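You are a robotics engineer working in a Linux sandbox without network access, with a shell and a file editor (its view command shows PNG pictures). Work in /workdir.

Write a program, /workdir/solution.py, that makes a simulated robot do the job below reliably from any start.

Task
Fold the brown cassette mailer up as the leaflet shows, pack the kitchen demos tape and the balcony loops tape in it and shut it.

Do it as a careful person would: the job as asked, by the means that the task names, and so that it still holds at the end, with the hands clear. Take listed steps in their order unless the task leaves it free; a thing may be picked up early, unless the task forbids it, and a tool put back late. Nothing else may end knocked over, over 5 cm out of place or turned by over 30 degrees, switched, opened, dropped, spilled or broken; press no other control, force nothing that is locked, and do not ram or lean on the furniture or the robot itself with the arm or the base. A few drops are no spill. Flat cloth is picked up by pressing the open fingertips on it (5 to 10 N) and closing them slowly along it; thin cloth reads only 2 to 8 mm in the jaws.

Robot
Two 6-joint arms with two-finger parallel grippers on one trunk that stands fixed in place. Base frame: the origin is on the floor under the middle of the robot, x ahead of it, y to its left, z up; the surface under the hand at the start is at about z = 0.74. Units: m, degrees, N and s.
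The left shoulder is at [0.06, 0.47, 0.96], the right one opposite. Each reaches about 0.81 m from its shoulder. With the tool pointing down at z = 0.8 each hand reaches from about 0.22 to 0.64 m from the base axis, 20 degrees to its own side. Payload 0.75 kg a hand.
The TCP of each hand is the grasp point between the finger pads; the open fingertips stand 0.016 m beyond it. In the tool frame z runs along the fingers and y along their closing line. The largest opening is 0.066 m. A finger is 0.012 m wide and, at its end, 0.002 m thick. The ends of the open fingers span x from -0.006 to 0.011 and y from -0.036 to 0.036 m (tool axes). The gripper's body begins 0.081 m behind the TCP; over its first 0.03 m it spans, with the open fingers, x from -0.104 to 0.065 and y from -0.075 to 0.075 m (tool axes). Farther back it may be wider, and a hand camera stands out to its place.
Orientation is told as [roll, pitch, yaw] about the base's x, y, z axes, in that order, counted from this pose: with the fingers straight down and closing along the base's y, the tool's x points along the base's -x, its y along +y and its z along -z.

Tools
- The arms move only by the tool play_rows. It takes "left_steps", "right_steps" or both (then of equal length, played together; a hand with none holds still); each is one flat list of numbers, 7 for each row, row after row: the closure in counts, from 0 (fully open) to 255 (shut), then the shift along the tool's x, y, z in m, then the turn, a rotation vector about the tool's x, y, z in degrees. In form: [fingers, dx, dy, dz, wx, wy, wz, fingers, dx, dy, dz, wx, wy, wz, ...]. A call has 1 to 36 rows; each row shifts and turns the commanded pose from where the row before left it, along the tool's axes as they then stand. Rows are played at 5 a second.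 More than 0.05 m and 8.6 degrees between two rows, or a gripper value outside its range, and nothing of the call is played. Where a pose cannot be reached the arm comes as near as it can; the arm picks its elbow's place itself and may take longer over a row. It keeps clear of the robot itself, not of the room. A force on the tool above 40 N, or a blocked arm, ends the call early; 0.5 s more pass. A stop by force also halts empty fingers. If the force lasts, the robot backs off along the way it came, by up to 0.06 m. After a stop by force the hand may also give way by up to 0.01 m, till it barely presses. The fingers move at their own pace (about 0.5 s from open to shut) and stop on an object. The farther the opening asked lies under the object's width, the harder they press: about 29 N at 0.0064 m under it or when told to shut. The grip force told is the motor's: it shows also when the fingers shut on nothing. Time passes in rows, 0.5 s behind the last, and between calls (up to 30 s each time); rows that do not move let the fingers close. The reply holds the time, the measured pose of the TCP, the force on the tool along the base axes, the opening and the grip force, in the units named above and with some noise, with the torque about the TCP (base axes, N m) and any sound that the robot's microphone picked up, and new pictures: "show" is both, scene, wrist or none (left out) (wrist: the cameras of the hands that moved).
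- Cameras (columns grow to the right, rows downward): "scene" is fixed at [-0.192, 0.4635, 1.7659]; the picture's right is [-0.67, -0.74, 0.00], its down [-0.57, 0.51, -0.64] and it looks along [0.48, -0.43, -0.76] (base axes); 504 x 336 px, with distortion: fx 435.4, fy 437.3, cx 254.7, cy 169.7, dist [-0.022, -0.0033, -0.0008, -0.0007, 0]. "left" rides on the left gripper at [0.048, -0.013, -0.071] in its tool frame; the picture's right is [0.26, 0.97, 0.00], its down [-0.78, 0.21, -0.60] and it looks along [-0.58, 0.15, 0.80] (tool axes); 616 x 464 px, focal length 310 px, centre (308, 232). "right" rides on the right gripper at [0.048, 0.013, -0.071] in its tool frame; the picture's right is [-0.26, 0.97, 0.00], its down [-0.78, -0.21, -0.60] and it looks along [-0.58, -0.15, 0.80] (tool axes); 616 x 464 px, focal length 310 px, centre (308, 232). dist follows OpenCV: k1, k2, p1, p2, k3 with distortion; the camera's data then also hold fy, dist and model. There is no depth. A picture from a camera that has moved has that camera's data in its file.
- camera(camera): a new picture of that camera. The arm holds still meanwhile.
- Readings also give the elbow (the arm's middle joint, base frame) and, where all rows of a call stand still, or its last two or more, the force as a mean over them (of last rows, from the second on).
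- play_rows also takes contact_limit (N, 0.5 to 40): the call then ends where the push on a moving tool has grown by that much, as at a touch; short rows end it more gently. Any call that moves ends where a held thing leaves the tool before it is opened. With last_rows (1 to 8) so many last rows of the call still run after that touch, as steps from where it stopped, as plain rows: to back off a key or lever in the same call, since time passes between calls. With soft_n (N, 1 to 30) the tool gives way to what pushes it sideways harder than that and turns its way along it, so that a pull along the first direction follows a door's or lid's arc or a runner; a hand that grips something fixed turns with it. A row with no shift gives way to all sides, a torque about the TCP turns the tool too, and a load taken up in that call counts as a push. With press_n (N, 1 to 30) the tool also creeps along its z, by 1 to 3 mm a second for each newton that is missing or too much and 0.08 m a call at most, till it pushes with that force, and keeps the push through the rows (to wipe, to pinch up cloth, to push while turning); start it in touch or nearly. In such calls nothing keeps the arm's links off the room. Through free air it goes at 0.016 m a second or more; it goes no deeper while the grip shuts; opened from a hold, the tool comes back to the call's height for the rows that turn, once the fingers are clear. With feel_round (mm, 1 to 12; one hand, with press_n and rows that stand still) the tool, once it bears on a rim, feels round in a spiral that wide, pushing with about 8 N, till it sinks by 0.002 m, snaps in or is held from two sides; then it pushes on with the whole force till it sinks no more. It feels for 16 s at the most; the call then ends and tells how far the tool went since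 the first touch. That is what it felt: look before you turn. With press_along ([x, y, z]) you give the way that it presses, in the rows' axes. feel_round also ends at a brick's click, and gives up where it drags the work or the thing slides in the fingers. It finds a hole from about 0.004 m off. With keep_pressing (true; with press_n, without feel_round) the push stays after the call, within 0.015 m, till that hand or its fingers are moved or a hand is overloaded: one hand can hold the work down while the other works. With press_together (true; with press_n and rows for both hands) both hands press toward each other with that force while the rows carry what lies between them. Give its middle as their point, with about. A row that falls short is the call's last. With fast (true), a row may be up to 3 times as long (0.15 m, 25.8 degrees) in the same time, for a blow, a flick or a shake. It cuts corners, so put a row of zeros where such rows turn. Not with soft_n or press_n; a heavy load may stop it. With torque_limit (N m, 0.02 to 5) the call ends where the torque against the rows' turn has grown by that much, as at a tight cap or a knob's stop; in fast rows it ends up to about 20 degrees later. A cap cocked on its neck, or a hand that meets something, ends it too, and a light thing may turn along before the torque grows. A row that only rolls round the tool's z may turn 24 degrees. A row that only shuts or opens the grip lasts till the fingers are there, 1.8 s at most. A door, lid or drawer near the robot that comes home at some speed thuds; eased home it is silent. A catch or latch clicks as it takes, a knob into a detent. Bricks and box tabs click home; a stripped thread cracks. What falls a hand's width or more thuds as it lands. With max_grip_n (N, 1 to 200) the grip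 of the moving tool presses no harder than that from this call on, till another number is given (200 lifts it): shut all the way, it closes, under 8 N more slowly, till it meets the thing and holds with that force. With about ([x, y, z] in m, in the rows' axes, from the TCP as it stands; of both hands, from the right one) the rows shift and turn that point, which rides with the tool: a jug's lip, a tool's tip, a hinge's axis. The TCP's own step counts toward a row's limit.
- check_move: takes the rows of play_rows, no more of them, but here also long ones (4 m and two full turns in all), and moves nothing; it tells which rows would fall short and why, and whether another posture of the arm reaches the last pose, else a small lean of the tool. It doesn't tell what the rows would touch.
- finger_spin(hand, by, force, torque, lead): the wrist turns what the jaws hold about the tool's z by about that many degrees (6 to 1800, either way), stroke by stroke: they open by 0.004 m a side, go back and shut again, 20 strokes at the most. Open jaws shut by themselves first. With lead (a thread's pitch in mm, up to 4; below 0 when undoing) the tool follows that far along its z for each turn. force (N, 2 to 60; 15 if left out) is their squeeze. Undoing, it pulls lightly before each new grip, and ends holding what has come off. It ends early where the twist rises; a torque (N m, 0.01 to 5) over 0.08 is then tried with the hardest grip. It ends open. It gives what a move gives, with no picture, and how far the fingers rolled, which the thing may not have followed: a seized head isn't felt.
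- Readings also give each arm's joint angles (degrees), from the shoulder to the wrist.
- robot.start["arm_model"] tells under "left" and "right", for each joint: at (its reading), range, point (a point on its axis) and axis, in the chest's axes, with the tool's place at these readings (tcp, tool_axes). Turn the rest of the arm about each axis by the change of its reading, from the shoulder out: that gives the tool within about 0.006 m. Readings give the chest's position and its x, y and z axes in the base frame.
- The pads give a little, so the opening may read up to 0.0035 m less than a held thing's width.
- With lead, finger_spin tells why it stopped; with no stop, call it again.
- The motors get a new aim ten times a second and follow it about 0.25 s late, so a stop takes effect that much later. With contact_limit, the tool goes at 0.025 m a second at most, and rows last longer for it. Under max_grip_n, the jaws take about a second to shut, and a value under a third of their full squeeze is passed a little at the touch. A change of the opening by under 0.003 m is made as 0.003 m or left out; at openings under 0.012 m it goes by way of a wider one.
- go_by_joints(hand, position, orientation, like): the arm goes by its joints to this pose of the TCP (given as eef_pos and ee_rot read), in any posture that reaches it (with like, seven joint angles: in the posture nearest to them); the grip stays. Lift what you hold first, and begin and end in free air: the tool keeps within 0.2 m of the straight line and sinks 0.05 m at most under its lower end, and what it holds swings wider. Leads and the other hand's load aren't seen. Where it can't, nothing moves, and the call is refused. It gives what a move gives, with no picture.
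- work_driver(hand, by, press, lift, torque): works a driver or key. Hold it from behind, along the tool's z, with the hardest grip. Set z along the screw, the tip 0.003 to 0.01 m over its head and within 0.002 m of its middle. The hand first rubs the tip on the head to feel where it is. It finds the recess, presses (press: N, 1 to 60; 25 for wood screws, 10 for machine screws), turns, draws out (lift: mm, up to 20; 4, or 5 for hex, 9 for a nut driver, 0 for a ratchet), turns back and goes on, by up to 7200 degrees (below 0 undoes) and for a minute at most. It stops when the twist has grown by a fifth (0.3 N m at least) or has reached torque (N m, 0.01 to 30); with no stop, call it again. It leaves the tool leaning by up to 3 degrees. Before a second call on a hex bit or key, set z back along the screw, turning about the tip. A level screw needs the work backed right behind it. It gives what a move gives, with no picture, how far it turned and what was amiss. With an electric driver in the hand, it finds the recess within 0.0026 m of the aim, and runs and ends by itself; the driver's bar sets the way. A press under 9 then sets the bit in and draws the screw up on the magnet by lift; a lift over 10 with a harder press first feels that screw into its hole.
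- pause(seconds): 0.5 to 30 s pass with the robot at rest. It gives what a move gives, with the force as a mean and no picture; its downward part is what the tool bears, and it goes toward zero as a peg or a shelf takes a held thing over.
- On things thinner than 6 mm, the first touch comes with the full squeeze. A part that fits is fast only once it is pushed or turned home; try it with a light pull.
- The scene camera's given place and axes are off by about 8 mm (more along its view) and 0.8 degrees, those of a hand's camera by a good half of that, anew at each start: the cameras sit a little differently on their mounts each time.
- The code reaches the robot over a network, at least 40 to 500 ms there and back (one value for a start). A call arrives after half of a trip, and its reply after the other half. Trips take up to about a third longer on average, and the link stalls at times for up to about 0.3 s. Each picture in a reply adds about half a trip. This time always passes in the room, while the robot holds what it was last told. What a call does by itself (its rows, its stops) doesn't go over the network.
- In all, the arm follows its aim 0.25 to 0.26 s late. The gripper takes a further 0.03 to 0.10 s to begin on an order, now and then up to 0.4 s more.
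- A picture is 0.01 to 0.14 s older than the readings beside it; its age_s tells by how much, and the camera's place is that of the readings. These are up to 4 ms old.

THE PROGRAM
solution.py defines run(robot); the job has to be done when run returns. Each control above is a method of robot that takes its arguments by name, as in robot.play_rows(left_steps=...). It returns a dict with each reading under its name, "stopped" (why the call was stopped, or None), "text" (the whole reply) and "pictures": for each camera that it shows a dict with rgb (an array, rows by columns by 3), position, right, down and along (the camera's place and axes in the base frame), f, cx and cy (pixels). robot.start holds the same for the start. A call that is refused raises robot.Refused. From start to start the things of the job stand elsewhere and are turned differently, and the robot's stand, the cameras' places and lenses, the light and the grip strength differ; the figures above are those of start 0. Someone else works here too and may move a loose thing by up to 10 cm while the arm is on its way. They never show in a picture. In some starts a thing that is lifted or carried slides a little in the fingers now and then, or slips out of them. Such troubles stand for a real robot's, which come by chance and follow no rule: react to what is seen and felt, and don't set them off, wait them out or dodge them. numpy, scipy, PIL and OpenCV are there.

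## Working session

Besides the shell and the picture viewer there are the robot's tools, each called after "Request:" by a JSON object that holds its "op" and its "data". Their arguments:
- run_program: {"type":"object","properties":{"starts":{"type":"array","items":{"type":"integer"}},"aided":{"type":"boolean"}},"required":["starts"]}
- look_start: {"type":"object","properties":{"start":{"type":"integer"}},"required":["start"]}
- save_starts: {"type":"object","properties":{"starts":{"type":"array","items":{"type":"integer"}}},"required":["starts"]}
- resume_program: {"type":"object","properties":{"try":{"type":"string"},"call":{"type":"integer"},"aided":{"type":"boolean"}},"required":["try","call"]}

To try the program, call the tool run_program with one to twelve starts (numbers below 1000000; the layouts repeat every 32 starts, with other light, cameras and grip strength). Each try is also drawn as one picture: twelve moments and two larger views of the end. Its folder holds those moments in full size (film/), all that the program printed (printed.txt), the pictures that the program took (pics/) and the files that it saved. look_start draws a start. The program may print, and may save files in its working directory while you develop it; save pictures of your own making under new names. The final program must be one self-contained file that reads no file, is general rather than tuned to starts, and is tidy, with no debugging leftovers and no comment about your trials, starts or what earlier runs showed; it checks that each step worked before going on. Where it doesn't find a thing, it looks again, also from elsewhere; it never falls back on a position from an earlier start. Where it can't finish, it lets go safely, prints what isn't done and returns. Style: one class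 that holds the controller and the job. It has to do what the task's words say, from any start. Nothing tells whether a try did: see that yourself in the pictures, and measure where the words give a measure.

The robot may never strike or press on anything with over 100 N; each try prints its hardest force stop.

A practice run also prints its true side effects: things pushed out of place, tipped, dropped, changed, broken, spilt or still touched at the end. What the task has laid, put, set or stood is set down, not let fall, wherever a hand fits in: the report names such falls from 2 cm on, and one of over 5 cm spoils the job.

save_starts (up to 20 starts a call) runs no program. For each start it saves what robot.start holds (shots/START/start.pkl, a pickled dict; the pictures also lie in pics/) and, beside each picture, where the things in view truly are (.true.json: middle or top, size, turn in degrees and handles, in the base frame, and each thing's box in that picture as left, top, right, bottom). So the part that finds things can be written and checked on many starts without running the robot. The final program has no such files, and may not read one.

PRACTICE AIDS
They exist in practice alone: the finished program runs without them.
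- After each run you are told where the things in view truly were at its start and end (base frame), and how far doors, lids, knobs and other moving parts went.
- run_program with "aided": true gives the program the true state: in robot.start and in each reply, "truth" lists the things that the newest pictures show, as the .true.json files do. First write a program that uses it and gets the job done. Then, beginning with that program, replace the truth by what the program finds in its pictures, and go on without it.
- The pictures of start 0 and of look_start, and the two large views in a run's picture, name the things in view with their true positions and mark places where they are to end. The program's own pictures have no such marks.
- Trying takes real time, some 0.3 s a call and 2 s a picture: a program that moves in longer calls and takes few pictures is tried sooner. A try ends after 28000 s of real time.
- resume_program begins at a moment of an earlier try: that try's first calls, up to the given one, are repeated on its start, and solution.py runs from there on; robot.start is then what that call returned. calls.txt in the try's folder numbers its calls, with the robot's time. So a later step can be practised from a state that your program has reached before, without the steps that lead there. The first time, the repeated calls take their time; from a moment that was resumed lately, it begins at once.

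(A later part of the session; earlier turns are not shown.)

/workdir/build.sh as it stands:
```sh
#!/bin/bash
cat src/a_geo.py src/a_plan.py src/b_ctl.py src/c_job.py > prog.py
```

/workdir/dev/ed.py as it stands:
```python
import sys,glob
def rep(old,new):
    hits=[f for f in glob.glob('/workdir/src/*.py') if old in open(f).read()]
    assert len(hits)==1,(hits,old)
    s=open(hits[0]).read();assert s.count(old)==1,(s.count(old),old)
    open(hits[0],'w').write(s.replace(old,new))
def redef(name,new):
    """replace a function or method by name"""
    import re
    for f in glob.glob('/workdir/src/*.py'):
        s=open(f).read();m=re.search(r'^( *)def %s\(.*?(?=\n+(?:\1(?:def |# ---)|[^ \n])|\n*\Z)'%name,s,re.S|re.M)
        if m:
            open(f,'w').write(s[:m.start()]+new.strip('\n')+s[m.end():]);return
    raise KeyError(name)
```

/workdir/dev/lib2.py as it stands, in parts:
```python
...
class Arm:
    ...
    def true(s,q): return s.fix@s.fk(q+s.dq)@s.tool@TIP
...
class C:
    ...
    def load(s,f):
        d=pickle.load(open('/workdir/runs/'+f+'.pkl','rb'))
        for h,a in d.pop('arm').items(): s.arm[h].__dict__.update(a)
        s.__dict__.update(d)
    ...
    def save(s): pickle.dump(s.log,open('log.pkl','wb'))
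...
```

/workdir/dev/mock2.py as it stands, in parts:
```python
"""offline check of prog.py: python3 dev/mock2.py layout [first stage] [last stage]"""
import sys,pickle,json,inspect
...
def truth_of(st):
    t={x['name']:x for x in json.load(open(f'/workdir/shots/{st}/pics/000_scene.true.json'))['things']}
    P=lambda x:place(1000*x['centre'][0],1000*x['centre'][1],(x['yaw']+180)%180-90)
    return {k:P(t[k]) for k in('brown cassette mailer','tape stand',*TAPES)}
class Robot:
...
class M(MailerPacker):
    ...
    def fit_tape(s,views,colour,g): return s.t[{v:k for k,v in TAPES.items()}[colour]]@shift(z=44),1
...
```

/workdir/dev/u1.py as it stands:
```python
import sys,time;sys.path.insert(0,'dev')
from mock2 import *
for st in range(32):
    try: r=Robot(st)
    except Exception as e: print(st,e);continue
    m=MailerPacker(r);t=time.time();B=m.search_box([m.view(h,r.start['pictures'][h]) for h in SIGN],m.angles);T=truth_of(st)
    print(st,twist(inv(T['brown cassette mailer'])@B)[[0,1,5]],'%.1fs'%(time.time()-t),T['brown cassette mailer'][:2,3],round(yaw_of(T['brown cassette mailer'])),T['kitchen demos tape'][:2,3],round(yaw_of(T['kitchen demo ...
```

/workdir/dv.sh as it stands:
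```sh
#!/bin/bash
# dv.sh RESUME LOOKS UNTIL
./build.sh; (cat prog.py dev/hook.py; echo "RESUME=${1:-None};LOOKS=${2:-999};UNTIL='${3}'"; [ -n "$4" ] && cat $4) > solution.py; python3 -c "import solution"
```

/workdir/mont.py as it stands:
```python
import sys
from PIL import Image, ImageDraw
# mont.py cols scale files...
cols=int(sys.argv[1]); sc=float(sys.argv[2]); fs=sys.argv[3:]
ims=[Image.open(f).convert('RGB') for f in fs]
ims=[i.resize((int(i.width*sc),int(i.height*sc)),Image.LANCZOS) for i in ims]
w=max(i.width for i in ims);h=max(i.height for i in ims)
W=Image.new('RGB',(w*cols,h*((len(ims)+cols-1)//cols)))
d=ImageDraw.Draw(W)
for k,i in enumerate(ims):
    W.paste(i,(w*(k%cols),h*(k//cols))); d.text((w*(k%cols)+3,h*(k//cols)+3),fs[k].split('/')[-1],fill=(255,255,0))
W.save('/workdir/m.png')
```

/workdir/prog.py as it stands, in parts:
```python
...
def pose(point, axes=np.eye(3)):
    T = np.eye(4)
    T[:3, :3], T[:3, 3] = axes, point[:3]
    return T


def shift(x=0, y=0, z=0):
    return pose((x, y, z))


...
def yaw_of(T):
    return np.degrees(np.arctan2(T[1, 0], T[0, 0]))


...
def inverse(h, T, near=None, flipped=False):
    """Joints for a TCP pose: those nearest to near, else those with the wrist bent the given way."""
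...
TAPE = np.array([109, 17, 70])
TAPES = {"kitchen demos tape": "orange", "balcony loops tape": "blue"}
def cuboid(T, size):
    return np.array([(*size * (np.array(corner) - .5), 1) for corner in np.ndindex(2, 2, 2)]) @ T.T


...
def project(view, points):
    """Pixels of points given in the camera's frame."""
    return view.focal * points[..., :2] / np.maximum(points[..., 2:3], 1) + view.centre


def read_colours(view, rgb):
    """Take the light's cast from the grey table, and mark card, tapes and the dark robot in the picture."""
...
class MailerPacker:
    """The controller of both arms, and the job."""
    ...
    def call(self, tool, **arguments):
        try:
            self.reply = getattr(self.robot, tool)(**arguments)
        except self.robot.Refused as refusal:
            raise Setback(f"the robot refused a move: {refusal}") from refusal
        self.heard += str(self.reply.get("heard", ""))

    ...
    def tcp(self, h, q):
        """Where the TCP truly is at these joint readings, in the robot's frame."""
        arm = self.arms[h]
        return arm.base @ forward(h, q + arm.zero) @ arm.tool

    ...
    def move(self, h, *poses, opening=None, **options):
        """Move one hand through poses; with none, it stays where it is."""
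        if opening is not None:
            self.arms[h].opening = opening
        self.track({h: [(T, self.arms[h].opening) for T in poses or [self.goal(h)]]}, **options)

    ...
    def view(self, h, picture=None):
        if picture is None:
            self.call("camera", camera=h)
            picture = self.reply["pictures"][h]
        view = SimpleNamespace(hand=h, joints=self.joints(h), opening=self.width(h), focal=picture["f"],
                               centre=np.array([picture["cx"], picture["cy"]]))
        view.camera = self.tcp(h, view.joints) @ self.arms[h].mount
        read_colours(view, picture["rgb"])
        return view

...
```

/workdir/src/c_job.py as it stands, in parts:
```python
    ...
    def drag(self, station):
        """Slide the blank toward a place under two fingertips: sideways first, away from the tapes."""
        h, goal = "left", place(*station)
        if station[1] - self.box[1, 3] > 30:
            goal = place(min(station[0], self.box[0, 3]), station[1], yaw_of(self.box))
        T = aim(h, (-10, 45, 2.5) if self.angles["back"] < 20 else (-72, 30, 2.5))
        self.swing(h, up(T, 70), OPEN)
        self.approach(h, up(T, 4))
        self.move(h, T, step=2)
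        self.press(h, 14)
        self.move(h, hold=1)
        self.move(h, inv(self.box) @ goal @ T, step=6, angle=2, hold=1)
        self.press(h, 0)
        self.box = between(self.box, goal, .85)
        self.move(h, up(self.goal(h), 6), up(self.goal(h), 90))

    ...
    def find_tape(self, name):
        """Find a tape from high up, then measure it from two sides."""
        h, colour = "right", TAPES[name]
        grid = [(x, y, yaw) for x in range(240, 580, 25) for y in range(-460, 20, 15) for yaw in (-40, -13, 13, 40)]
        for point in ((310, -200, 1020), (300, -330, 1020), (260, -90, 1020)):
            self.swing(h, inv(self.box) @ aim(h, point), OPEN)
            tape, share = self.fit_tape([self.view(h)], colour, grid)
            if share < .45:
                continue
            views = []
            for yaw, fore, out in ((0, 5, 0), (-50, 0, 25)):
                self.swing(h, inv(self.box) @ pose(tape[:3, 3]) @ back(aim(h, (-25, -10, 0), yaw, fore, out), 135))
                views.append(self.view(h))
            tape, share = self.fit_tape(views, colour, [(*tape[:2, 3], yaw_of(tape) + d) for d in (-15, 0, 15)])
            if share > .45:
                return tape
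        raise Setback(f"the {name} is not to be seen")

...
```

```bash
cd /workdir; python3 - <<'E'
s=open('dev/mock2.py').read()
s=s.replace("""t={x['name']:x for x in json.load(open(f'/workdir/shots/{st}/pics/000_scene.true.json'))['things']}""","""t={x['name']:x for c in('left','right','scene') for x in json.load(open(f'/workdir/shots/{st}/pics/000_{c}.true.json'))['things']}""")
s=s.replace("""    return {k:P(t[k]) for k in('brown cassette mailer','tape stand',*TAPES)}""","""    o={k:P(t[k]) for k in('brown cassette mailer','tape stand',*TAPES) if k in t};d={'kitchen demos tape':0,'tape stand':-40,'balcony loops tape':-80}
    k0=next(k for k in d if k in o)
    return {**{k:o[k0]@shift(y=d[k]-d[k0]) for k in d},**o}""")
open('dev/mock2.py','w').write(s)
E
python3 dev/u1.py
```

```text
0 [ 13.9 -12.4   1. ] 1.5s [331.  41.] -12 [ 412. -227.] 34 [ 339.2  100.7 1003. ] [ 329.4 -258.2 1067.2]
1 [11.5 30.5 -1. ] 1.9s [353.  96.] 10 [ 461. -164.] -6 [ 323.4  144.9 1044.6] [ 270.3 -105.  1072.8]
2 [14.2 -2.  -1. ] 2.0s [336.  35.] -4 [ 395. -265.] -7 [ 290.1    8.3 1054.7] [ 349.8 -229.  1045.6]
3 [ 3.6  5.2 -3. ] 2.1s [355.  17.] 16 [ 382. -219.] 16 [344.5  81.2 979.9] [ 421.2 -307.5 1017. ]
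4 [-1. 14.  0.] 1.7s [324. 133.] -4 [ 417. -165.] -4 [369.7 195.4 988.8] [ 330.2 -127.2  994. ]
5 [-3.2 -1.7  1. ] 1.8s [268. 118.] 28 [ 394. -117.] -7 [375.5 183.6 997.6] [ 338.  -104.6  991.2]
6 [11.   0.9 -5. ] 1.7s [353.  12.] -10 [ 482. -215.] -7 [ 349.8   58.  1001.6] [ 412.3 -321.2 1067.8]
7 [ 1.7  1.5 -4. ] 2.7s [391.  49.] 22 [ 401. -226.] -3 [341.8  91.9 981.6] [ 344.4 -237.7 1030.1]
8 [ -1.6 -25.   -2. ] 1.8s [314.  55.] -1 [ 448. -232.] -16 [ 287.    41.1 1041.3] [ 446.6 -275.5  970.8]
9 [-10.9  12.3   3. ] 1.9s [395. 118.] 11 [ 442. -173.] 8 [ 322.7  146.9 1065.6] [ 381.  -171.6  982.3]
10 [ -1.9 -10.3   2. ] 1.9s [319.  40.] 27 [ 377. -227.] -4 [ 351.7   40.7 1021.8] [ 353.7 -283.6 1025. ]
11 [ 4.5  3.  -4. ] 2.5s [369. 190.] 34 [ 341. -120.] 10 [373.6 187.3 979.7] [ 338.9 -102.6  972.3]
12 [-11.5 -15.1   1. ] 2.1s [298. 127.] 19 [ 387. -116.] -4 [ 317.1  158.7 1062.9] [ 325.4 -139.8 1047. ]
13 [-12.6  -5.9   1. ] 3.0s [303. 150.] -4 [ 406. -125.] 15 [328.4 130.2 985.1] [ 335.7 -112.7  998.8]
14 [ 60.3 -51.9  38. ] 2.7s [309.  98.] -24 [ 387. -113.] -7 [ 311.9  168.7 1044.5] [ 389.5 -150.2  946.4]
15 [-4.9  6.1 -1. ] 2.7s [301.  57.] 1 [ 389. -227.] -3 [342.3  89.1 979.2] [ 445.4 -344.4 1044.8]
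16 [-8.1 18.3 -8. ] 2.7s [265. 158.] -24 [382. -51.] 9 [ 312.5  167.5 1046.6] [ 350.3  -47.  1000.4]
17 [12.8 29.4 -4. ] 1.7s [285. 139.] 20 [ 367. -111.] 17 [ 328.7  133.9 1057.8] [ 333.6 -119.8 1021.7]
18 [ 0.8 35.  -2. ] 2.2s [341. 133.] 3 [ 363. -178.] 15 [ 334.2  118.7 1030.2] [ 316.3 -159.  1057.4]
19 [  8.2 -47.6   5. ] 1.6s [328.  70.] -23 [ 434. -173.] 3 [346.1  73.2 970.3] [ 419.  -245.7  997.8]
20 [-7.4  6.6 -2. ] 1.6s [360. -19.] -3 [ 441. -266.] 7 [ 287.5   40.5 1037.6] [ 360.8 -305.7  998.3]
21 [-0.2  5.4 -2. ] 1.5s [314. 203.] 20 [350. -66.] -3 [ 348.6  232.2 1055.1] [347.9 -65.  976.6]
22 [-7.5 14.9  0. ] 1.8s [375. 140.] 6 [ 489. -126.] 1 [ 325.   141.  1045.5] [ 336.2 -705.5 1006.8]
23 [-15.6 -13.2   1. ] 1.7s [376.  86.] -29 [ 315. -143.] 23 [ 332.6  122.1 1008.2] [ 435.2 -238.8  971.6]
24 [-8.2  0.4  0. ] 1.7s [323. 172.] -11 [ 374. -110.] 16 [ 365.8  202.9 1016.5] [ 332.8 -121.  1000.9]
25 [ 6.9 -9.5 -1. ] 1.7s [301. 194.] -16 [441. -92.] -5 [ 366.6  201.3 1035.7] [ 280.6  -72.1 1041.4]
26 [ 0.6  7.2 -1. ] 1.9s [286.  84.] -29 [ 370. -179.] 15 [ 344.4   82.9 1006.8] [ 317.8 -156.8 1059.3]
27 [ 41.1 -22.6  17. ] 1.5s [317.  61.] -11 [ 396. -138.] -20 [ 282.9   65.7 1044.5] [ 356.8 -217.7 1041.7]
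28 [ 0.2  7.1 -4. ] 1.5s [335. 140.] 10 [ 397. -182.] -16 [ 374.9  185.6 1007.1] [ 267.5 -111.4 1069.2]
29 [10.2 15.8 -4. ] 1.5s [353. 184.] -32 [ 359. -129.] -7 [ 375.4  184.6 1001.5] [ 282.1  -68.  1050.4]
30 [ -7.8 -12.8  -2. ] 1.4s [362.  94.] -22 [ 400. -224.] 13 [ 346.6   75.3 1039.2] [ 357.1 -218.5 1061.7]
31 [-6.7 -8.3 -3. ] 1.5s [279. 142.] -10 [ 359. -167.] -2 [ 310.8  170.9 1077.5] [ 333.7 -118.5 1005. ]
```

Request:
{"op": "run_program", "data": {"starts": [2,5], "aided": true}}

```text
start 2: the program crashed; ended at 8 s after 5 calls; force stops 0; side effects: none; picture: runs/050_start2/film.png
truly, at the start (base frame, m): brown cassette mailer middle [0.336, 0.035, 0.741], turned -94.0 degrees; kitchen demos tape middle [0.395, -0.265, 0.784], turned -97.0 degrees; brown cassette mailer inside top [0.34, 0.035, 0.743], turned -94.0 degrees; balcony loops tape middle [0.386, -0.344, 0.784], turned -97.0 degrees; tape stand middle [0.39, -0.304, 0.753], turned -97.0 degrees; brown cassette mailer front wall middle [0.255, 0.041, 0.741], turned to 0.0 degrees (shut 90.0, open 0.0); brown cassette mailer right inner wall middle [0.324, -0.141, 0.741], turned to 0.0 degrees (shut 90.0, open 0.0); brown cassette mailer right front ear middle [0.249, -0.062, 0.741], turned to -0.0 degrees (shut 90.0, open 0.0); brown cassette mailer right wall top middle [0.326, -0.109, 0.741], turned to 0.0 degrees (shut 90.0, open 0.0); brown cassette mailer right outer wall middle [0.328, -0.077, 0.741], turned to -0.0 degrees (shut 90.0, open 0.0); brown cassette mailer back wall middle [0.417, 0.03, 0.741], turned to -0.0 degrees (shut 90.0, open 0.0); brown cassette mailer left front ear middle [0.263, 0.144, 0.741], turned to -0.0 degrees (shut 90.0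, open 0.0); brown cassette mailer right back ear middle [0.409, -0.073, 0.741], turned to 0.0 degrees (shut 90.0, open 0.0); brown cassette mailer left outer wall middle [0.344, 0.148, 0.741], turned to -0.0 degrees (shut 90.0, open 0.0); brown cassette mailer left wall top middle [0.346, 0.18, 0.741], turned to 0.0 degrees (shut 90.0, open 0.0); brown cassette mailer left back ear middle [0.423, 0.133, 0.741], turned to 0.0 degrees (shut 90.0, open 0.0)
truly, at the end (base frame, m): brown cassette mailer middle [0.336, 0.035, 0.741], turned -94.0 degrees; kitchen demos tape middle [0.395, -0.265, 0.784], turned -97.0 degrees; brown cassette mailer inside top [0.34, 0.035, 0.743], turned -94.0 degrees; balcony loops tape middle [0.386, -0.344, 0.784], turned -97.0 degrees; brown cassette mailer right wall top middle [0.326, -0.109, 0.741], turned to 0.0 degrees (shut 90.0, open 0.0); brown cassette mailer left wall top middle [0.346, 0.18, 0.741], turned to 0.0 degrees (shut 90.0, open 0.0); brown cassette mailer left outer wall middle [0.344, 0.148, 0.741], turned to -0.0 degrees (shut 90.0, open 0.0); brown cassette mailer right outer wall middle [0.328, -0.077, 0.741], turned to -0.0 degrees (shut 90.0, open 0.0); brown cassette mailer right inner wall middle [0.324, -0.141, 0.741], turned to 0.0 degrees (shut 90.0, open 0.0); brown cassette mailer left inner wall middle [0.348, 0.212, 0.741], turned to 0.0 degrees (shut 90.0, open 0.0); brown cassette mailer left front ear middle [0.263, 0.144, 0.741], turned to -0.0 degrees (shut 90.0, open 0.0); brown cassette mailer right back ear middle [0.409, -0.073, 0.741], turned to 0.0 degrees (shut 90.0, open 0.0); brown cassette mailer right front ear middle [0.249, -0.062, 0.741], turned to -0.0 degrees (shut 90.0,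 open 0.0); brown cassette mailer left back ear middle [0.423, 0.133, 0.741], turned to 0.0 degrees (shut 90.0, open 0.0); brown cassette mailer front wall middle [0.255, 0.041, 0.741], turned to 0.0 degrees (shut 90.0, open 0.0); brown cassette mailer back wall middle [0.417, 0.03, 0.741], turned to -0.0 degrees (shut 90.0, open 0.0)
truly, parts that move: brown cassette mailer front wall turns from 90 (shut) to 0 (open) degrees: 0 at the start, 0 to 0 on the way, 0 at the end; brown cassette mailer right inner wall turns from 90 (shut) to 0 (open) degrees: 0 at the start, 0 to 0 on the way, 0 at the end; brown cassette mailer right front ear turns from 90 (shut) to 0 (open) degrees: -0 at the start, -0 to -0 on the way, -0 at the end; brown cassette mailer right wall top turns from 90 (shut) to 0 (open) degrees: 0 at the start, 0 to 0 on the way, 0 at the end; brown cassette mailer right outer wall turns from 90 (shut) to 0 (open) degrees: -0 at the start, -0 to -0 on the way, -0 at the end; brown cassette mailer back wall turns from 90 (shut) to 0 (open) degrees: -0 at the start, -0 to -0 on the way, -0 at the end; brown cassette mailer left front ear turns from 90 (shut) to 0 (open) degrees: -0 at the start, -0 to -0 on the way, -0 at the end; brown cassette mailer right back ear turns from 90 (shut) to 0 (open) degrees: 0 at the start, 0 to 0 on the way, 0 at the end
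Traceback (most recent call last):
  File "solution.py", line 1356, in run
    try: Dev(robot).run()
         ~~~~~~~~~~~~~~^^
  File "solution.py", line 1293, in run
    self.calibrate()
    ~~~~~~~~~~~~~~^^
  File "solution.py", line 1334, in calibrate
    if not RESUME: super().calibrate()
                   ~~~~~~~~~~~~~~~~~^^
  File "solution.py", line 732, in calibrate
    self.box = self.search_box([self.view(h) for h in SIGN], self.angles)
                                ~~~~~~~~~^^^
  File "solution.py", line 1326, in view
    v=super().view(h,picture);p=picture or s.reply['pictures'][h]
  File "solution.py", line 647, in view
    view = SimpleNamespace(hand=h, joints=self.joints(h), opening=self.width(h), focal=picture["f"],
                                          ~~~~~~~~~~~^^^
  File "solution.py", line 497, in joints
    return inverse(h, self.reading(h), np.radians(np.delete(self.reply[f"{h}_joint angles"], 2)))
                      ~~~~~~~~~~~~^^^
  File "solution.py", line 493, in reading
    axes = Rotation.from_euler("xyz", self.reply[f"{h}_ee_rot"], degrees=True).as_matrix()
                                      ~~~~~~~~~~^^^^^^^^^^^^^^^
KeyError: 'left_ee_rot'

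start 5: the program crashed; ended at 8 s after 5 calls; force stops 0; side effects: none; picture: runs/050_start5/film.png
truly, at the start (base frame, m): brown cassette mailer middle [0.268, 0.118, 0.742], turned -62.0 degrees; kitchen demos tape middle [0.394, -0.117, 0.785], turned -97.0 degrees; brown cassette mailer inside top [0.271, 0.12, 0.743], turned -62.0 degrees; balcony loops tape middle [0.384, -0.197, 0.784], turned -97.0 degrees; tape stand middle [0.389, -0.157, 0.754], turned -97.0 degrees; brown cassette mailer right inner wall middle [0.351, -0.038, 0.742], turned to -0.1 degrees (shut 90.0, open 0.0); brown cassette mailer lid middle [0.41, 0.194, 0.742], turned to 0.0 degrees (shut 90.0, open 0.0); brown cassette mailer back wall middle [0.34, 0.157, 0.742], turned to -0.1 degrees (shut 90.0, open 0.0); brown cassette mailer right wall top middle [0.336, -0.01, 0.742], turned to -0.1 degrees (shut 90.0, open 0.0); brown cassette mailer left lid wing middle [0.366, 0.277, 0.742], turned to -0.0 degrees (shut 90.0, open 0.0); brown cassette mailer left back ear middle [0.29, 0.247, 0.742], turned to -0.0 degrees (shut 90.0, open 0.0); brown cassette mailer right lid wing middle [0.454, 0.112, 0.742], turned to -0.0 degrees (shut 90.0, open 0.0); brown cassette mailer right outer wall middle [0.321, 0.019, 0.742], turned to 0.1 degrees (shut 90.0, open 0.0); brown cassette mailer tuck flap middle [0.477, 0.23, 0.742], turned to 0.0 degrees (shut 90.0, open 0.0); brown cassette mailer right front ear middle [0.245, -0.01, 0.742], turned to -0.0 degrees (shut 90.0, open 0.0); brown cassette mailer right back ear middle [0.387, 0.065, 0.742], turned to -0.0 degrees (shut 90.0, open 0.0)
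truly, at the end (base frame, m): brown cassette mailer middle [0.268, 0.118, 0.742], turned -62.0 degrees; kitchen demos tape middle [0.394, -0.117, 0.785], turned -97.0 degrees; brown cassette mailer inside top [0.271, 0.12, 0.743], turned -62.0 degrees; balcony loops tape middle [0.384, -0.197, 0.784], turned -97.0 degrees; brown cassette mailer right wall top middle [0.336, -0.01, 0.742], turned to -0.1 degrees (shut 90.0, open 0.0); brown cassette mailer left back ear middle [0.29, 0.247, 0.742], turned to -0.0 degrees (shut 90.0, open 0.0); brown cassette mailer right front ear middle [0.245, -0.01, 0.742], turned to -0.0 degrees (shut 90.0, open 0.0); brown cassette mailer right outer wall middle [0.321, 0.019, 0.742], turned to 0.1 degrees (shut 90.0, open 0.0); brown cassette mailer right inner wall middle [0.351, -0.038, 0.742], turned to -0.1 degrees (shut 90.0, open 0.0); brown cassette mailer left lid wing middle [0.366, 0.277, 0.742], turned to -0.0 degrees (shut 90.0, open 0.0); brown cassette mailer left outer wall middle [0.215, 0.217, 0.742], turned to -0.0 degrees (shut 90.0, open 0.0); brown cassette mailer left wall top middle [0.199, 0.246, 0.742], turned to 0.0 degrees (shut 90.0, open 0.0); brown cassette mailer left inner wall middle [0.184, 0.274, 0.742], turned to 0.0 degrees (shut 90.0, open 0.0); brown cassette mailer back wall middle [0.34, 0.157, 0.742], turned to -0.1 degrees (shut 90.0, open 0.0); brown cassette mailer right back ear middle [0.387, 0.065, 0.742], turned to -0.0 degrees (shut 90.0, open 0.0); brown cassette mailer front wall middle [0.196, 0.08, 0.742], turned to 0.0 degrees (shut 90.0, open 0.0)
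truly, parts that move: brown cassette mailer right inner wall turns from 90 (shut) to 0 (open) degrees: -0.1 at the start, -0.1 to -0.1 on the way, -0.1 at the end; brown cassette mailer lid turns from 90 (shut) to 0 (open) degrees: 0 at the start, 0 to 0 on the way, 0 at the end; brown cassette mailer back wall turns from 90 (shut) to 0 (open) degrees: -0.1 at the start, -0.1 to -0.1 on the way, -0.1 at the end; brown cassette mailer right wall top turns from 90 (shut) to 0 (open) degrees: -0.1 at the start, -0.1 to -0.1 on the way, -0.1 at the end; brown cassette mailer left lid wing turns from 90 (shut) to 0 (open) degrees: -0 at the start, -0 to -0 on the way, -0 at the end; brown cassette mailer left back ear turns from 90 (shut) to 0 (open) degrees: -0 at the start, -0 to -0 on the way, -0 at the end; brown cassette mailer right lid wing turns from 90 (shut) to 0 (open) degrees: -0 at the start, -0 to -0 on the way, -0 at the end; brown cassette mailer right outer wall turns from 90 (shut) to 0 (open) degrees: 0.1 at the start, 0.1 to 0.1 on the way, 0.1 at the end
Traceback (most recent call last):
  File "solution.py", line 1356, in run
    try: Dev(robot).run()
         ~~~~~~~~~~~~~~^^
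  File "solution.py", line 1293, in run
    self.calibrate()
    ~~~~~~~~~~~~~~^^
  File "solution.py", line 1334, in calibrate
    if not RESUME: super().calibrate()
                   ~~~~~~~~~~~~~~~~~^^
  File "solution.py", line 732, in calibrate
    self.box = self.search_box([self.view(h) for h in SIGN], self.angles)
                                ~~~~~~~~~^^^
  File "solution.py", line 1326, in view
    v=super().view(h,picture);p=picture or s.reply['pictures'][h]
  File "solution.py", line 647, in view
    view = SimpleNamespace(hand=h, joints=self.joints(h), opening=self.width(h), focal=picture["f"],
                                          ~~~~~~~~~~~^^^
  File "solution.py", line 497, in joints
    return inverse(h, self.reading(h), np.radians(np.delete(self.reply[f"{h}_joint angles"], 2)))
                      ~~~~~~~~~~~~^^^
  File "solution.py", line 493, in reading
    axes = Rotation.from_euler("xyz", self.reply[f"{h}_ee_rot"], degrees=True).as_matrix()
                                      ~~~~~~~~~~^^^^^^^^^^^^^^^
KeyError: 'left_ee_rot'
```

```bash
cd /workdir; python3 - <<'E'
import sys;sys.path.insert(0,'dev')
from ed import *
rep('''            self.call("camera", camera=h)
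''','''            self.move(h, hold=1, show="wrist")
''')
rep('''                self.move(h, hold=1)
                views.append(self.view(h))''','''                views.append(self.view(h))''')
E
./dv.sh None 999
```

```text
(no output)
```

Request:
{"op": "run_program", "data": {"starts": [2], "aided": true}}

```text
start 2: the program ran to its end; ended at 1186 s after 427 calls; force stops 0; side effects: none; picture: runs/051_start2/film.png
truly, at the start (base frame, m): brown cassette mailer middle [0.336, 0.035, 0.741], turned -94.0 degrees; kitchen demos tape middle [0.395, -0.265, 0.784], turned -97.0 degrees; brown cassette mailer inside top [0.34, 0.035, 0.743], turned -94.0 degrees; balcony loops tape middle [0.386, -0.344, 0.784], turned -97.0 degrees; tape stand middle [0.39, -0.304, 0.753], turned -97.0 degrees; brown cassette mailer front wall middle [0.255, 0.041, 0.741], turned to 0.0 degrees (shut 90.0, open 0.0); brown cassette mailer right inner wall middle [0.324, -0.141, 0.741], turned to 0.0 degrees (shut 90.0, open 0.0); brown cassette mailer right front ear middle [0.249, -0.062, 0.741], turned to -0.0 degrees (shut 90.0, open 0.0); brown cassette mailer right wall top middle [0.326, -0.109, 0.741], turned to 0.0 degrees (shut 90.0, open 0.0); brown cassette mailer right outer wall middle [0.328, -0.077, 0.741], turned to -0.0 degrees (shut 90.0, open 0.0); brown cassette mailer back wall middle [0.417, 0.03, 0.741], turned to -0.0 degrees (shut 90.0, open 0.0); brown cassette mailer left front ear middle [0.263, 0.144, 0.741], turned to -0.0 degrees (shut 90.0, open 0.0); brown cassette mailer right back ear middle [0.409, -0.073, 0.741], turned to 0.0 degrees (shut 90.0, open 0.0); brown cassette mailer left outer wall middle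 [0.344, 0.148, 0.741], turned to -0.0 degrees (shut 90.0, open 0.0); brown cassette mailer left wall top middle [0.346, 0.18, 0.741], turned to 0.0 degrees (shut 90.0, open 0.0); brown cassette mailer left back ear middle [0.423, 0.133, 0.741], turned to 0.0 degrees (shut 90.0, open 0.0)
truly, at the end (base frame, m): brown cassette mailer middle [0.361, 0.114, 0.741], turned -100.0 degrees; kitchen demos tape middle [0.357, 0.107, 0.751], turned -78.0 degrees; brown cassette mailer inside top [0.365, 0.113, 0.743], turned -100.0 degrees; balcony loops tape middle [0.385, -0.346, 0.784], turned -97.0 degrees; brown cassette mailer tuck flap middle [0.416, 0.104, 0.927], turned to -0.0 degrees (shut 90.0, open 0.0); brown cassette mailer right lid wing middle [0.398, 0.013, 0.851], turned to 0.0 degrees (shut 90.0, open 0.0); brown cassette mailer left lid wing middle [0.431, 0.196, 0.851], turned to 0.2 degrees (shut 90.0, open 0.0); brown cassette mailer right wall top middle [0.347, 0.035, 0.8], turned to 90.0 degrees (shut 90.0, open 0.0); brown cassette mailer left wall top middle [0.375, 0.193, 0.8], turned to 89.5 degrees (shut 90.0, open 0.0); brown cassette mailer lid middle [0.415, 0.104, 0.85], turned to -0.1 degrees (shut 90.0, open 0.0); brown cassette mailer right outer wall middle [0.347, 0.032, 0.771], turned to 89.5 degrees (shut 90.0, open 0.0); brown cassette mailer left front ear middle [0.346, 0.198, 0.769], turned to 89.4 degrees (shut 90.0, open 0.0); brown cassette mailer left outer wall middle [0.376, 0.196, 0.771], turned to 89.5 degrees (shut 90.0, open 0.0); brown cassette mailer left inner wall middle [0.375, 0.189, 0.771], turned to 89.8 degrees (shut 90.0, open 0.0); brown cassette mailer right inner wall middle [0.348, 0.039, 0.771], turned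 to 89.3 degrees (shut 90.0, open 0.0); brown cassette mailer right front ear middle [0.318, 0.04, 0.769], turned to 89.4 degrees (shut 90.0, open 0.0)
truly, parts that move: brown cassette mailer front wall turns from 90 (shut) to 0 (open) degrees: 0 at the start, 0 to 132.6 on the way, 89.3 at the end; brown cassette mailer right inner wall turns from 90 (shut) to 0 (open) degrees: 0 at the start, 0 to 109.8 on the way, 89.3 at the end; brown cassette mailer right front ear turns from 90 (shut) to 0 (open) degrees: -0 at the start, -0 to 140.4 on the way, 89.4 at the end; brown cassette mailer right wall top turns from 90 (shut) to 0 (open) degrees: 0 at the start, 0 to 98.2 on the way, 90 at the end; brown cassette mailer right outer wall turns from 90 (shut) to 0 (open) degrees: -0 at the start, -0 to 90.5 on the way, 89.5 at the end; brown cassette mailer back wall turns from 90 (shut) to 0 (open) degrees: -0 at the start, -0.1 to 133.3 on the way, 89.3 at the end; brown cassette mailer left front ear turns from 90 (shut) to 0 (open) degrees: -0 at the start, -20.4 to 140.4 on the way, 89.4 at the end; brown cassette mailer right back ear turns from 90 (shut) to 0 (open) degrees: 0 at the start, -6 to 129.4 on the way, 89.4 at the end
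.9  0.6  1.2] [-0.1  0.3 -0.2  0.4 -0.3  0.8]
52 t109 box 338,36,-4 e[1.9 0.8 0.2] q0.98 c0 
63 t134 box 310,198,-8 e[ 1.2 -0.1  0.2] q0.88 c0 ba=-0/0 lbe=1/0
74 t154 box 312,211,-2 e[ 0.8 -0.3 -0. ] q0.91 c0 ba=-0/-0 lbe=0/0
88 t182 box 311,211,-2 e[1.3 0.6 0.2] q0.90 c0 ba=0/0 lbe=11/12
102 t212 box 311,208,-2 e[ 1.2  0.1 -0.1] q0.90 c0 ba=-0/0 lbe=29/30
122 t288 box 421,219,-11 e[ 0.3  1.  -0. ] q0.93 c0 ba=77/77 lbe=-3/-3
138 t319 box 420,220,-10 e[0.5 1.4 0.7] q0.91 c0 fr=-0 lfe=13/12
152 t348 box 419,217,-9 e[0.2 0.7 0.3] q0.93 c0 fr=0 lfe=31/30
170 t422 box 347,195,-7 e[ 0.4 -0.1  0.1] q0.95 c0 fr=79 lfe=-1/-1
198 t543 box 348,195,-7 e[ 0.3 -0.   0. ] q0.93 c0 fr=79 ba=64 lfe=87/84 lbe=83/77
229 t674 box 348,195,-7 e[ 0.4  0.7 -0. ] q0.94 c0 fr=79/79 ba=64/64 lbe=83/77 rfe=87/84 rbe=81/77
257 t766 box 338,126,-5 e[ 1.3  0.7 -0.1] q0.84 c1 lbe=83/77 lo=0/11 ro=52/51 rt=27/29 ri=2/2
  273 heard click, click
289 t851 box 337,121,-5 e[ 0.4  0.3 -0. ] q0.84 c0 lfe=87/82 lbe=83/72 lo=0/9 ro=91/90 rt=89/90 ri=88/89
  307 STOP stopped in row 9 (left hand): the held thing left the tool; the commanded pose i
  313 heard click, click
327 t937 box 362,115,-10 e[1.3 0.8 0.2] q0.92 c1 lo=90/90 lt=90/90 li=88/90
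  334 kitchen demos tape [ 397.5 -264.5] -6.5 ([0.395, -0.265, 0.784], -7.0)
  350 STOP stopped in row 3 (right hand): the held thing left the tool; the commanded pose 
357 t998 box 363,114,-10 e[1.5 0.6 0.2] q0.93 c0 
Setback: the right hand does not reach
364 t1017 box 362,114,-10 e[1.4 0.4 0.2] q0.92 c0 
Setback: the right hand does not reach
371 t1036 box 362,114,-10 e[1.3 0.7 0.2] q0.92 c0 
Setback: the right hand does not reach
378 t1054 box 362,114,-10 e[1.4 0.7 0.2] q0.92 c0 
Setback: the right hand does not reach
385 t1073 box 363,114,-10 e[1.4 0.6 0.2] q0.91 c0 
Setback: the right hand does not reach
392 t1092 box 363,114,-10 e[1.5 0.7 0.2] q0.93 c0 
Setback: the right hand does not reach
399 t1111 box 363,114,-10 e[1.5 0.5 0.2] q0.93 c0 
Setback: the right hand does not reach
406 t1130 box 363,114,-10 e[1.6 0.5 0.2] q0.92 c0 
Setback: the right hand does not reach
413 t1148 box 362,114,-10 e[1.2 0.6 0.2] q0.91 c0 
Setback: the right hand does not reach
420 t1167 box 363,114,-10 e[1.5 0.6 0.2] q0.92 c0 rfe=84/89
Setback: the right hand does not reach
427 t1186 box 362,114,-10 e[1.4 0.7 0.2] q0.92 c0 rfe=84/89
Stopped: it did not work in several tries. Not done: balcony loops tape packed, tuck flap bent, left wing bent, right wing bent, lid shut.
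```

View /workdir/runs/051_start2/film.png

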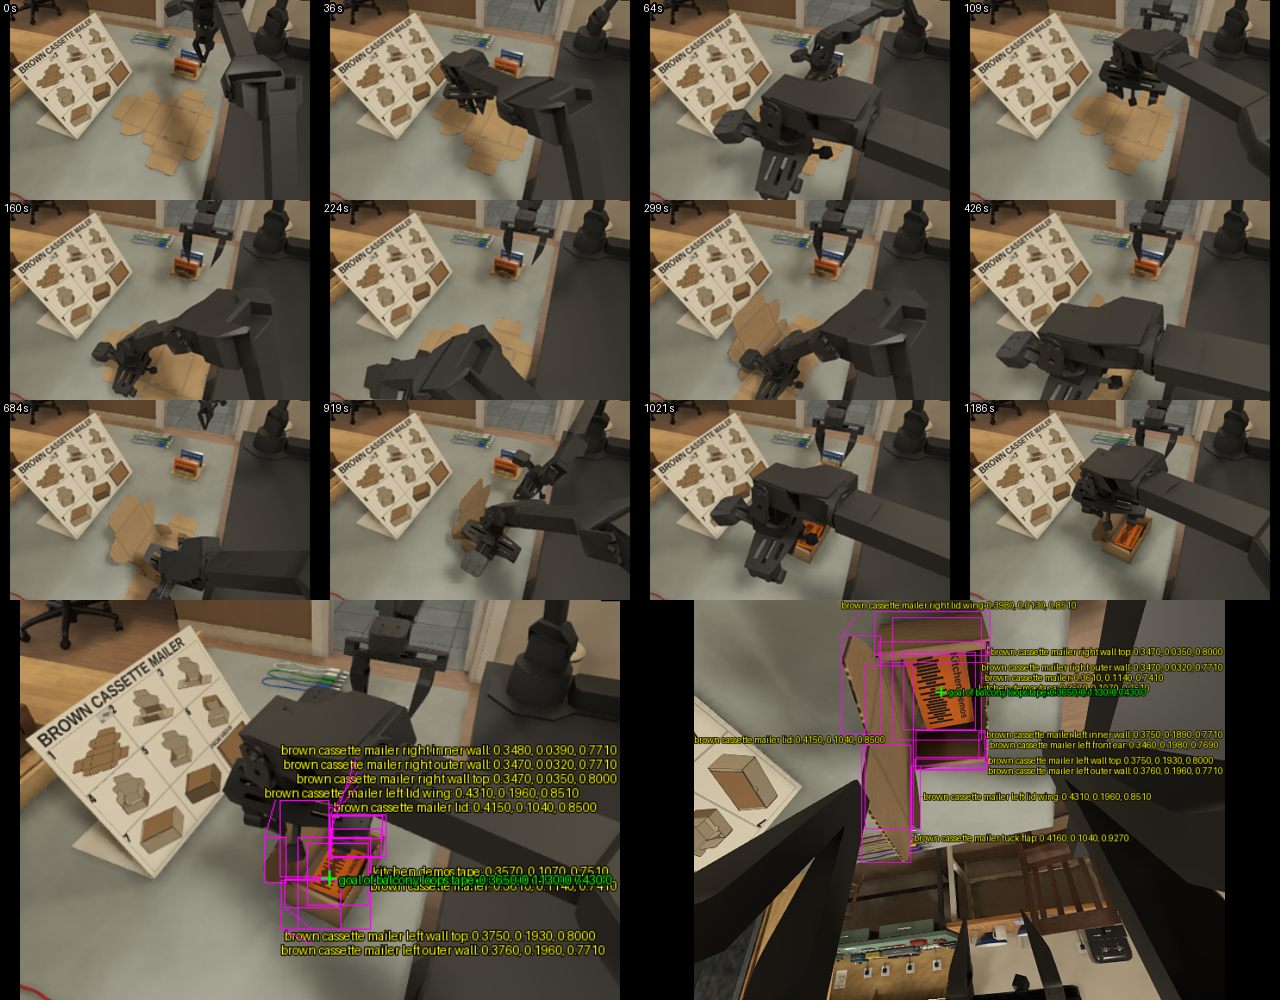

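```bash
cd /workdir; head -3 runs/051_start2/printed.txt; sed -n '328,358p' runs/051_start2/calls.txt | cut -c1-150; ls runs/051_start2/pics | tail -50 | tr '\n' ' '; ls -la --time-style=full-iso runs/051_start2/s*.pkl | awk '{print $7,$9}' | sort | cut -c1-8,19- | tr '\n' ' '
```

```text
48 CAL True good [10, 10] misfit 0.98 cpu 4 [-1.   0.2 -0.1  1.9  0.6  1.2] [-0.1  0.3 -0.2  0.4 -0.3  0.8]
52 t109 box 338,36,-4 e[1.9 0.8 0.2] q0.98 c0 
63 t134 box 310,198,-8 e[ 1.2 -0.1  0.2] q0.88 c0 ba=-0/0 lbe=1/0
328 941.5 s play_rows
329 945.1 s play_rows
330 946.2 s play_rows
331 948.5 s play_rows
332 949.6 s play_rows
333 952.3 s play_rows
334 953.4 s play_rows
335 956.6 s play_rows
336 958.1 s play_rows
337 959.2 s play_rows
338 960.3 s play_rows
339 961.6 s play_rows
340 963.2 s play_rows
341 965.1 s play_rows
342 969.8 s play_rows
343 975.3 s play_rows
344 976.4 s play_rows
345 977.5 s play_rows
346 979.2 s play_rows
347 980.6 s play_rows
348 983.6 s play_rows
349 985.5 s play_rows
350 987.2 s play_rows
351 989.7 s play_rows
352 991.1 s go_by_joints
353 992.8 s play_rows
354 994.8 s go_by_joints
355 995.8 s play_rows
356 996.9 s play_rows
357 998.1 s play_rows
358 1002.2 s play_rows
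422_right.json 422_right.png 425_right.json 425_right.png 428_left.json 428_left.png 429_right.json 429_right.png 432_right.json 432_right.png 435_left.json 435_left.png 436_right.json 436_right.png 440_right.json 440_right.png 443_left.json 443_left.png 444_right.json 444_right.png 447_right.json 447_right.png 450_left.json 450_left.png 451_right.json 451_right.png 454_right.json 454_right.png 457_left.json 457_left.png 458_right.json 458_right.png 462_right.json 462_right.png 465_left.json 465_left.png 466_right.json 466_right.png 469_right.json 469_right.png 472_left.json 472_left.png 473_right.json 473_right.png 476_right.json 476_right.png 479_left.json 479_left.png 480_right.json 480_right.png 02:35:09 runs/051_start2/s52.pkl 02:35:27 runs/051_start2/s63.pkl 02:35:39 runs/051_start2/s74.pkl 02:35:57 runs/051_start2/s88.pkl 02:36:15 runs/051_start2/s102.pkl 02:37:06 runs/051_start2/s122.pkl 02:37:26 runs/051_start2/s138.pkl 02:37:46 runs/051_start2/s152.pkl 02:38:36 runs/051_start2/s170.pkl 02:40:14 runs/051_start2/s198.pkl 02:41:57 runs/051_start2/s229.pkl 02:43:00 runs/051_start2/s257.pkl 02:43:52 runs/051_start2/s289.pkl 02:44:44 runs/051_start2/s327.pkl 02:45:14 runs/051_start2/s357.pkl 02:45:25 runs/051_start2/s364.pkl 02:45:35 runs/051_start2/s371.pkl 02:45:46 runs/051_start2/s378.pkl 02:45:56 runs/051_start2/s385.pkl 02:46:07 runs/051_start2/s392.pkl 02:46:18 runs/051_start2/s399.pkl 02:46:28 runs/051_start2/s406.pkl 02:46:38 runs/051_start2/s413.pkl 02:46:47 runs/051_start2/s420.pkl 02:46:58 runs/051_start2/s427.pkl 
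```

```bash
cd /workdir; ls runs/051_start2/pics | sed -n '100,175p' | grep png | tr '\n' ' '; python3 mont.py 3 0.8 $(ls runs/051_start2/pics/*.png | awk -F/ '{split($4,a,"_"); if(a[1]>=366 && a[1]<=409) print}' | head -9)
```

```text
335_left.png 336_right.png 375_left.png 376_right.png 379_right.png 381_right.png 383_right.png 406_left.png 407_right.png 410_right.png 413_left.png 414_right.png 418_right.png 421_left.png 422_right.png 425_right.png 428_left.png 429_right.png 432_right.png 435_left.png 436_right.png 440_right.png 443_left.png 444_right.png 447_right.png 450_left.png 451_right.png 454_right.png 457_left.png 458_right.png 462_right.png 465_left.png 466_right.png 469_right.png 472_left.png 473_right.png 476_right.png 479_left.png 
```

View /workdir/m.png

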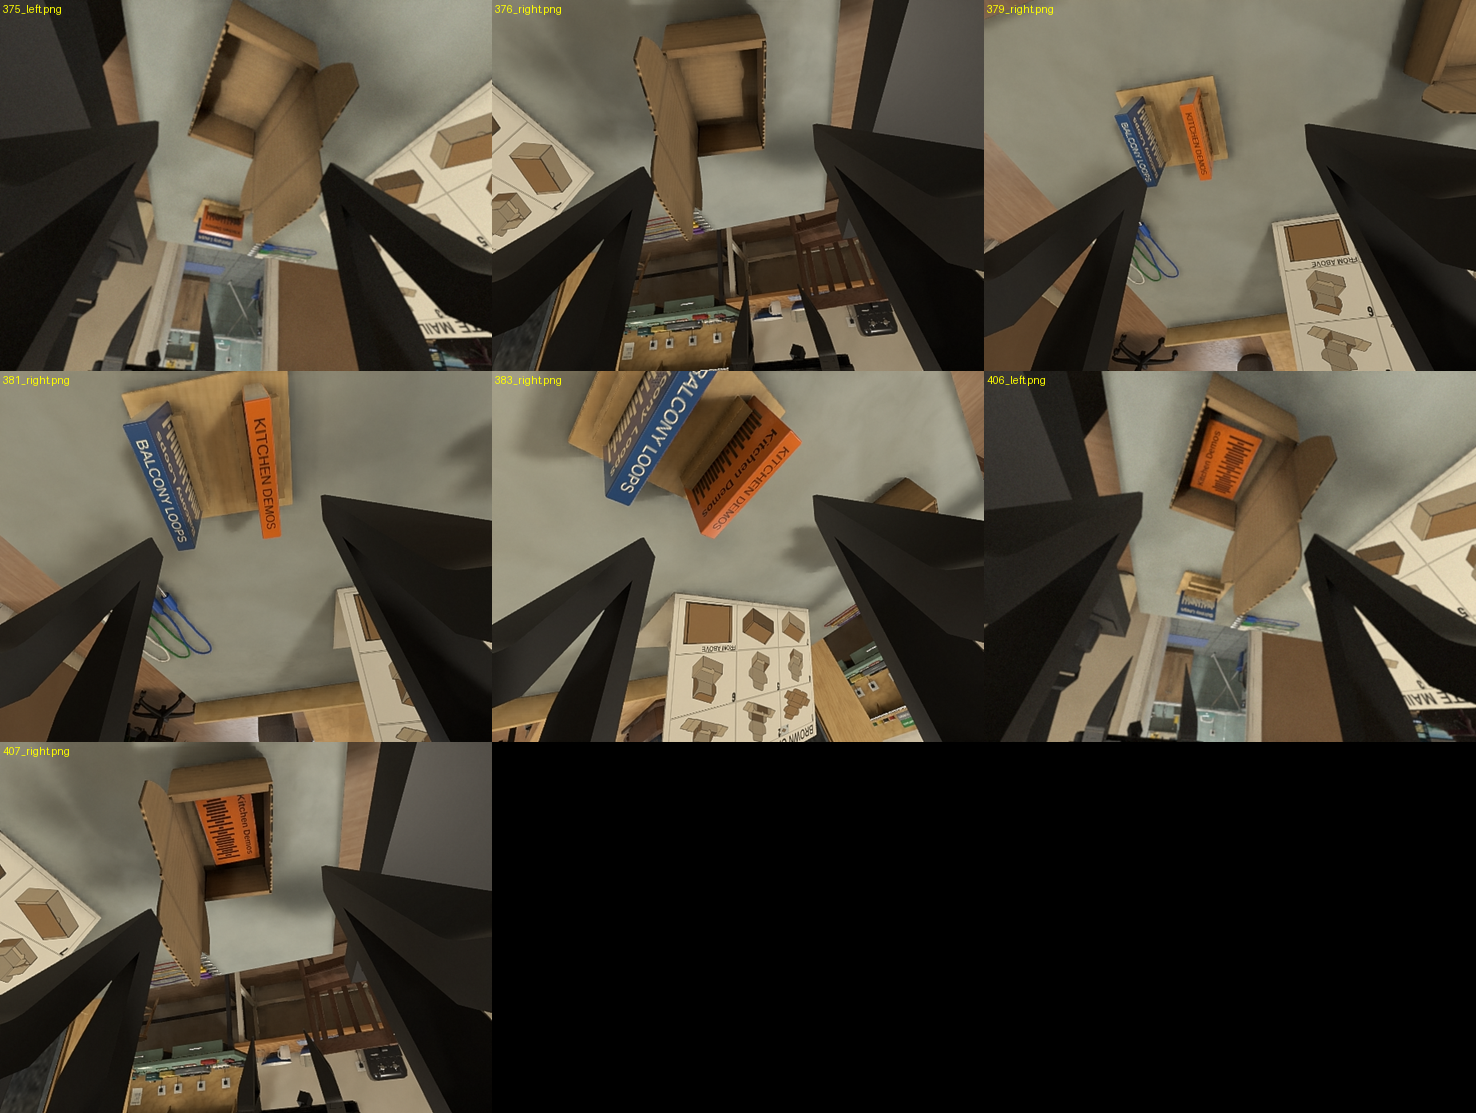

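```bash
cd /workdir; cat runs/051_start2/pics/410_right.json; cat > dev/vt.py <<'E'
import sys,time,glob;sys.path.insert(0,'/workdir/dev')
from mock2 import *
from PIL import Image
def load(run,n):
    m=MailerPacker.__new__(MailerPacker);m.__dict__.update(pickle.load(open(f'/workdir/runs/{run}/s{n}.pkl','rb')));return m
def mkview(d):
    v=SimpleNamespace(**d);v.rgb=cv2.imdecode(d['png'],1);read_colours(v,v.rgb);return v
def picview(m,run,name):
    st=int(run.split('start')[1])%32;h=name.split('_')[1];nom=MailerPacker(Robot(st)).arms[h].mount
    j=json.load(open(f'/workdir/runs/{run}/pics/{name}.json'));u,_,w=np.linalg.svd(np.c_[j['right'],j['down'],j['along']])
    q=inverse(h,pose(1000*np.array(j['position']),u@w)@inv(nom))
    v=SimpleNamespace(hand=h,joints=q,focal=j['f'],centre=np.array([j['cx'],j['cy']]),camera=m.tcp(h,q)@m.arms[h].mount,rgb=np.array(Image.open(f'/workdir/runs/{run}/pics/{name}.png').convert('RGB')))
    read_colours(v,v.rgb);return v
def draw(v,bodies,colour=None,camera=None):
    im=v.rgb.copy()
    if colour: im=(im*.6).astype(np.uint8);im[cv2.resize(v.marks[colour],im.shape[1::-1])>0]+=100
    for b in bodies:
        c=project(v,b@inv(v.camera if camera is None else camera).T);cv2.polylines(im,[cv2.convexHull(np.round(16*np.clip(c-.5,-2000,2000)).astype(np.int32))],True,(0,255,0),1,cv2.LINE_AA,4)
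    return im
def sheet(ims,cols=3,scale=.8):
    ims=[cv2.resize(i,None,fx=scale,fy=scale,interpolation=cv2.INTER_AREA) for i in ims];ims+=[ims[0]*0]*(-len(ims)%cols)
    Image.fromarray(np.vstack([np.hstack(ims[i:i+cols]) for i in range(0,len(ims),cols)])).save('/workdir/m.png')
E
cat > dev/u2.py <<'E'
from vt import *
run='051_start2';m=load(run,357);ims=[]
grid = [(x, y, yaw) for x in range(240, 580, 25) for y in range(-460, 20, 15) for yaw in (-40, -13, 13, 40)]
for n,c in(('379_right','orange'),('410_right','blue'),('381_right','blue')):
    v=picview(m,run,n);T,sh=m.fit_tape([v],c,grid);print(T[:3,3],yaw_of(T),sh);ims.append(draw(v,[cuboid(T,TAPE)],c))
sheet(ims)
E
python3 dev/u2.py
```

```text
{"position": [0.2649, -0.1904, 1.1082], "right": [0.2392, 0.9709, -0.0127], "down": [0.781, -0.1847, 0.5966], "along": [0.5769, -0.1526, -0.8025], "f": 309.9, "cx": 308.0, "cy": 232.0, "age_s": 0.016}[ 400. -266.  784.] -10.0 0.6113490364025695
[565.   5. 784.] -13.0 0.5
[ 565. -115.  784.] 40.0 0.5
```

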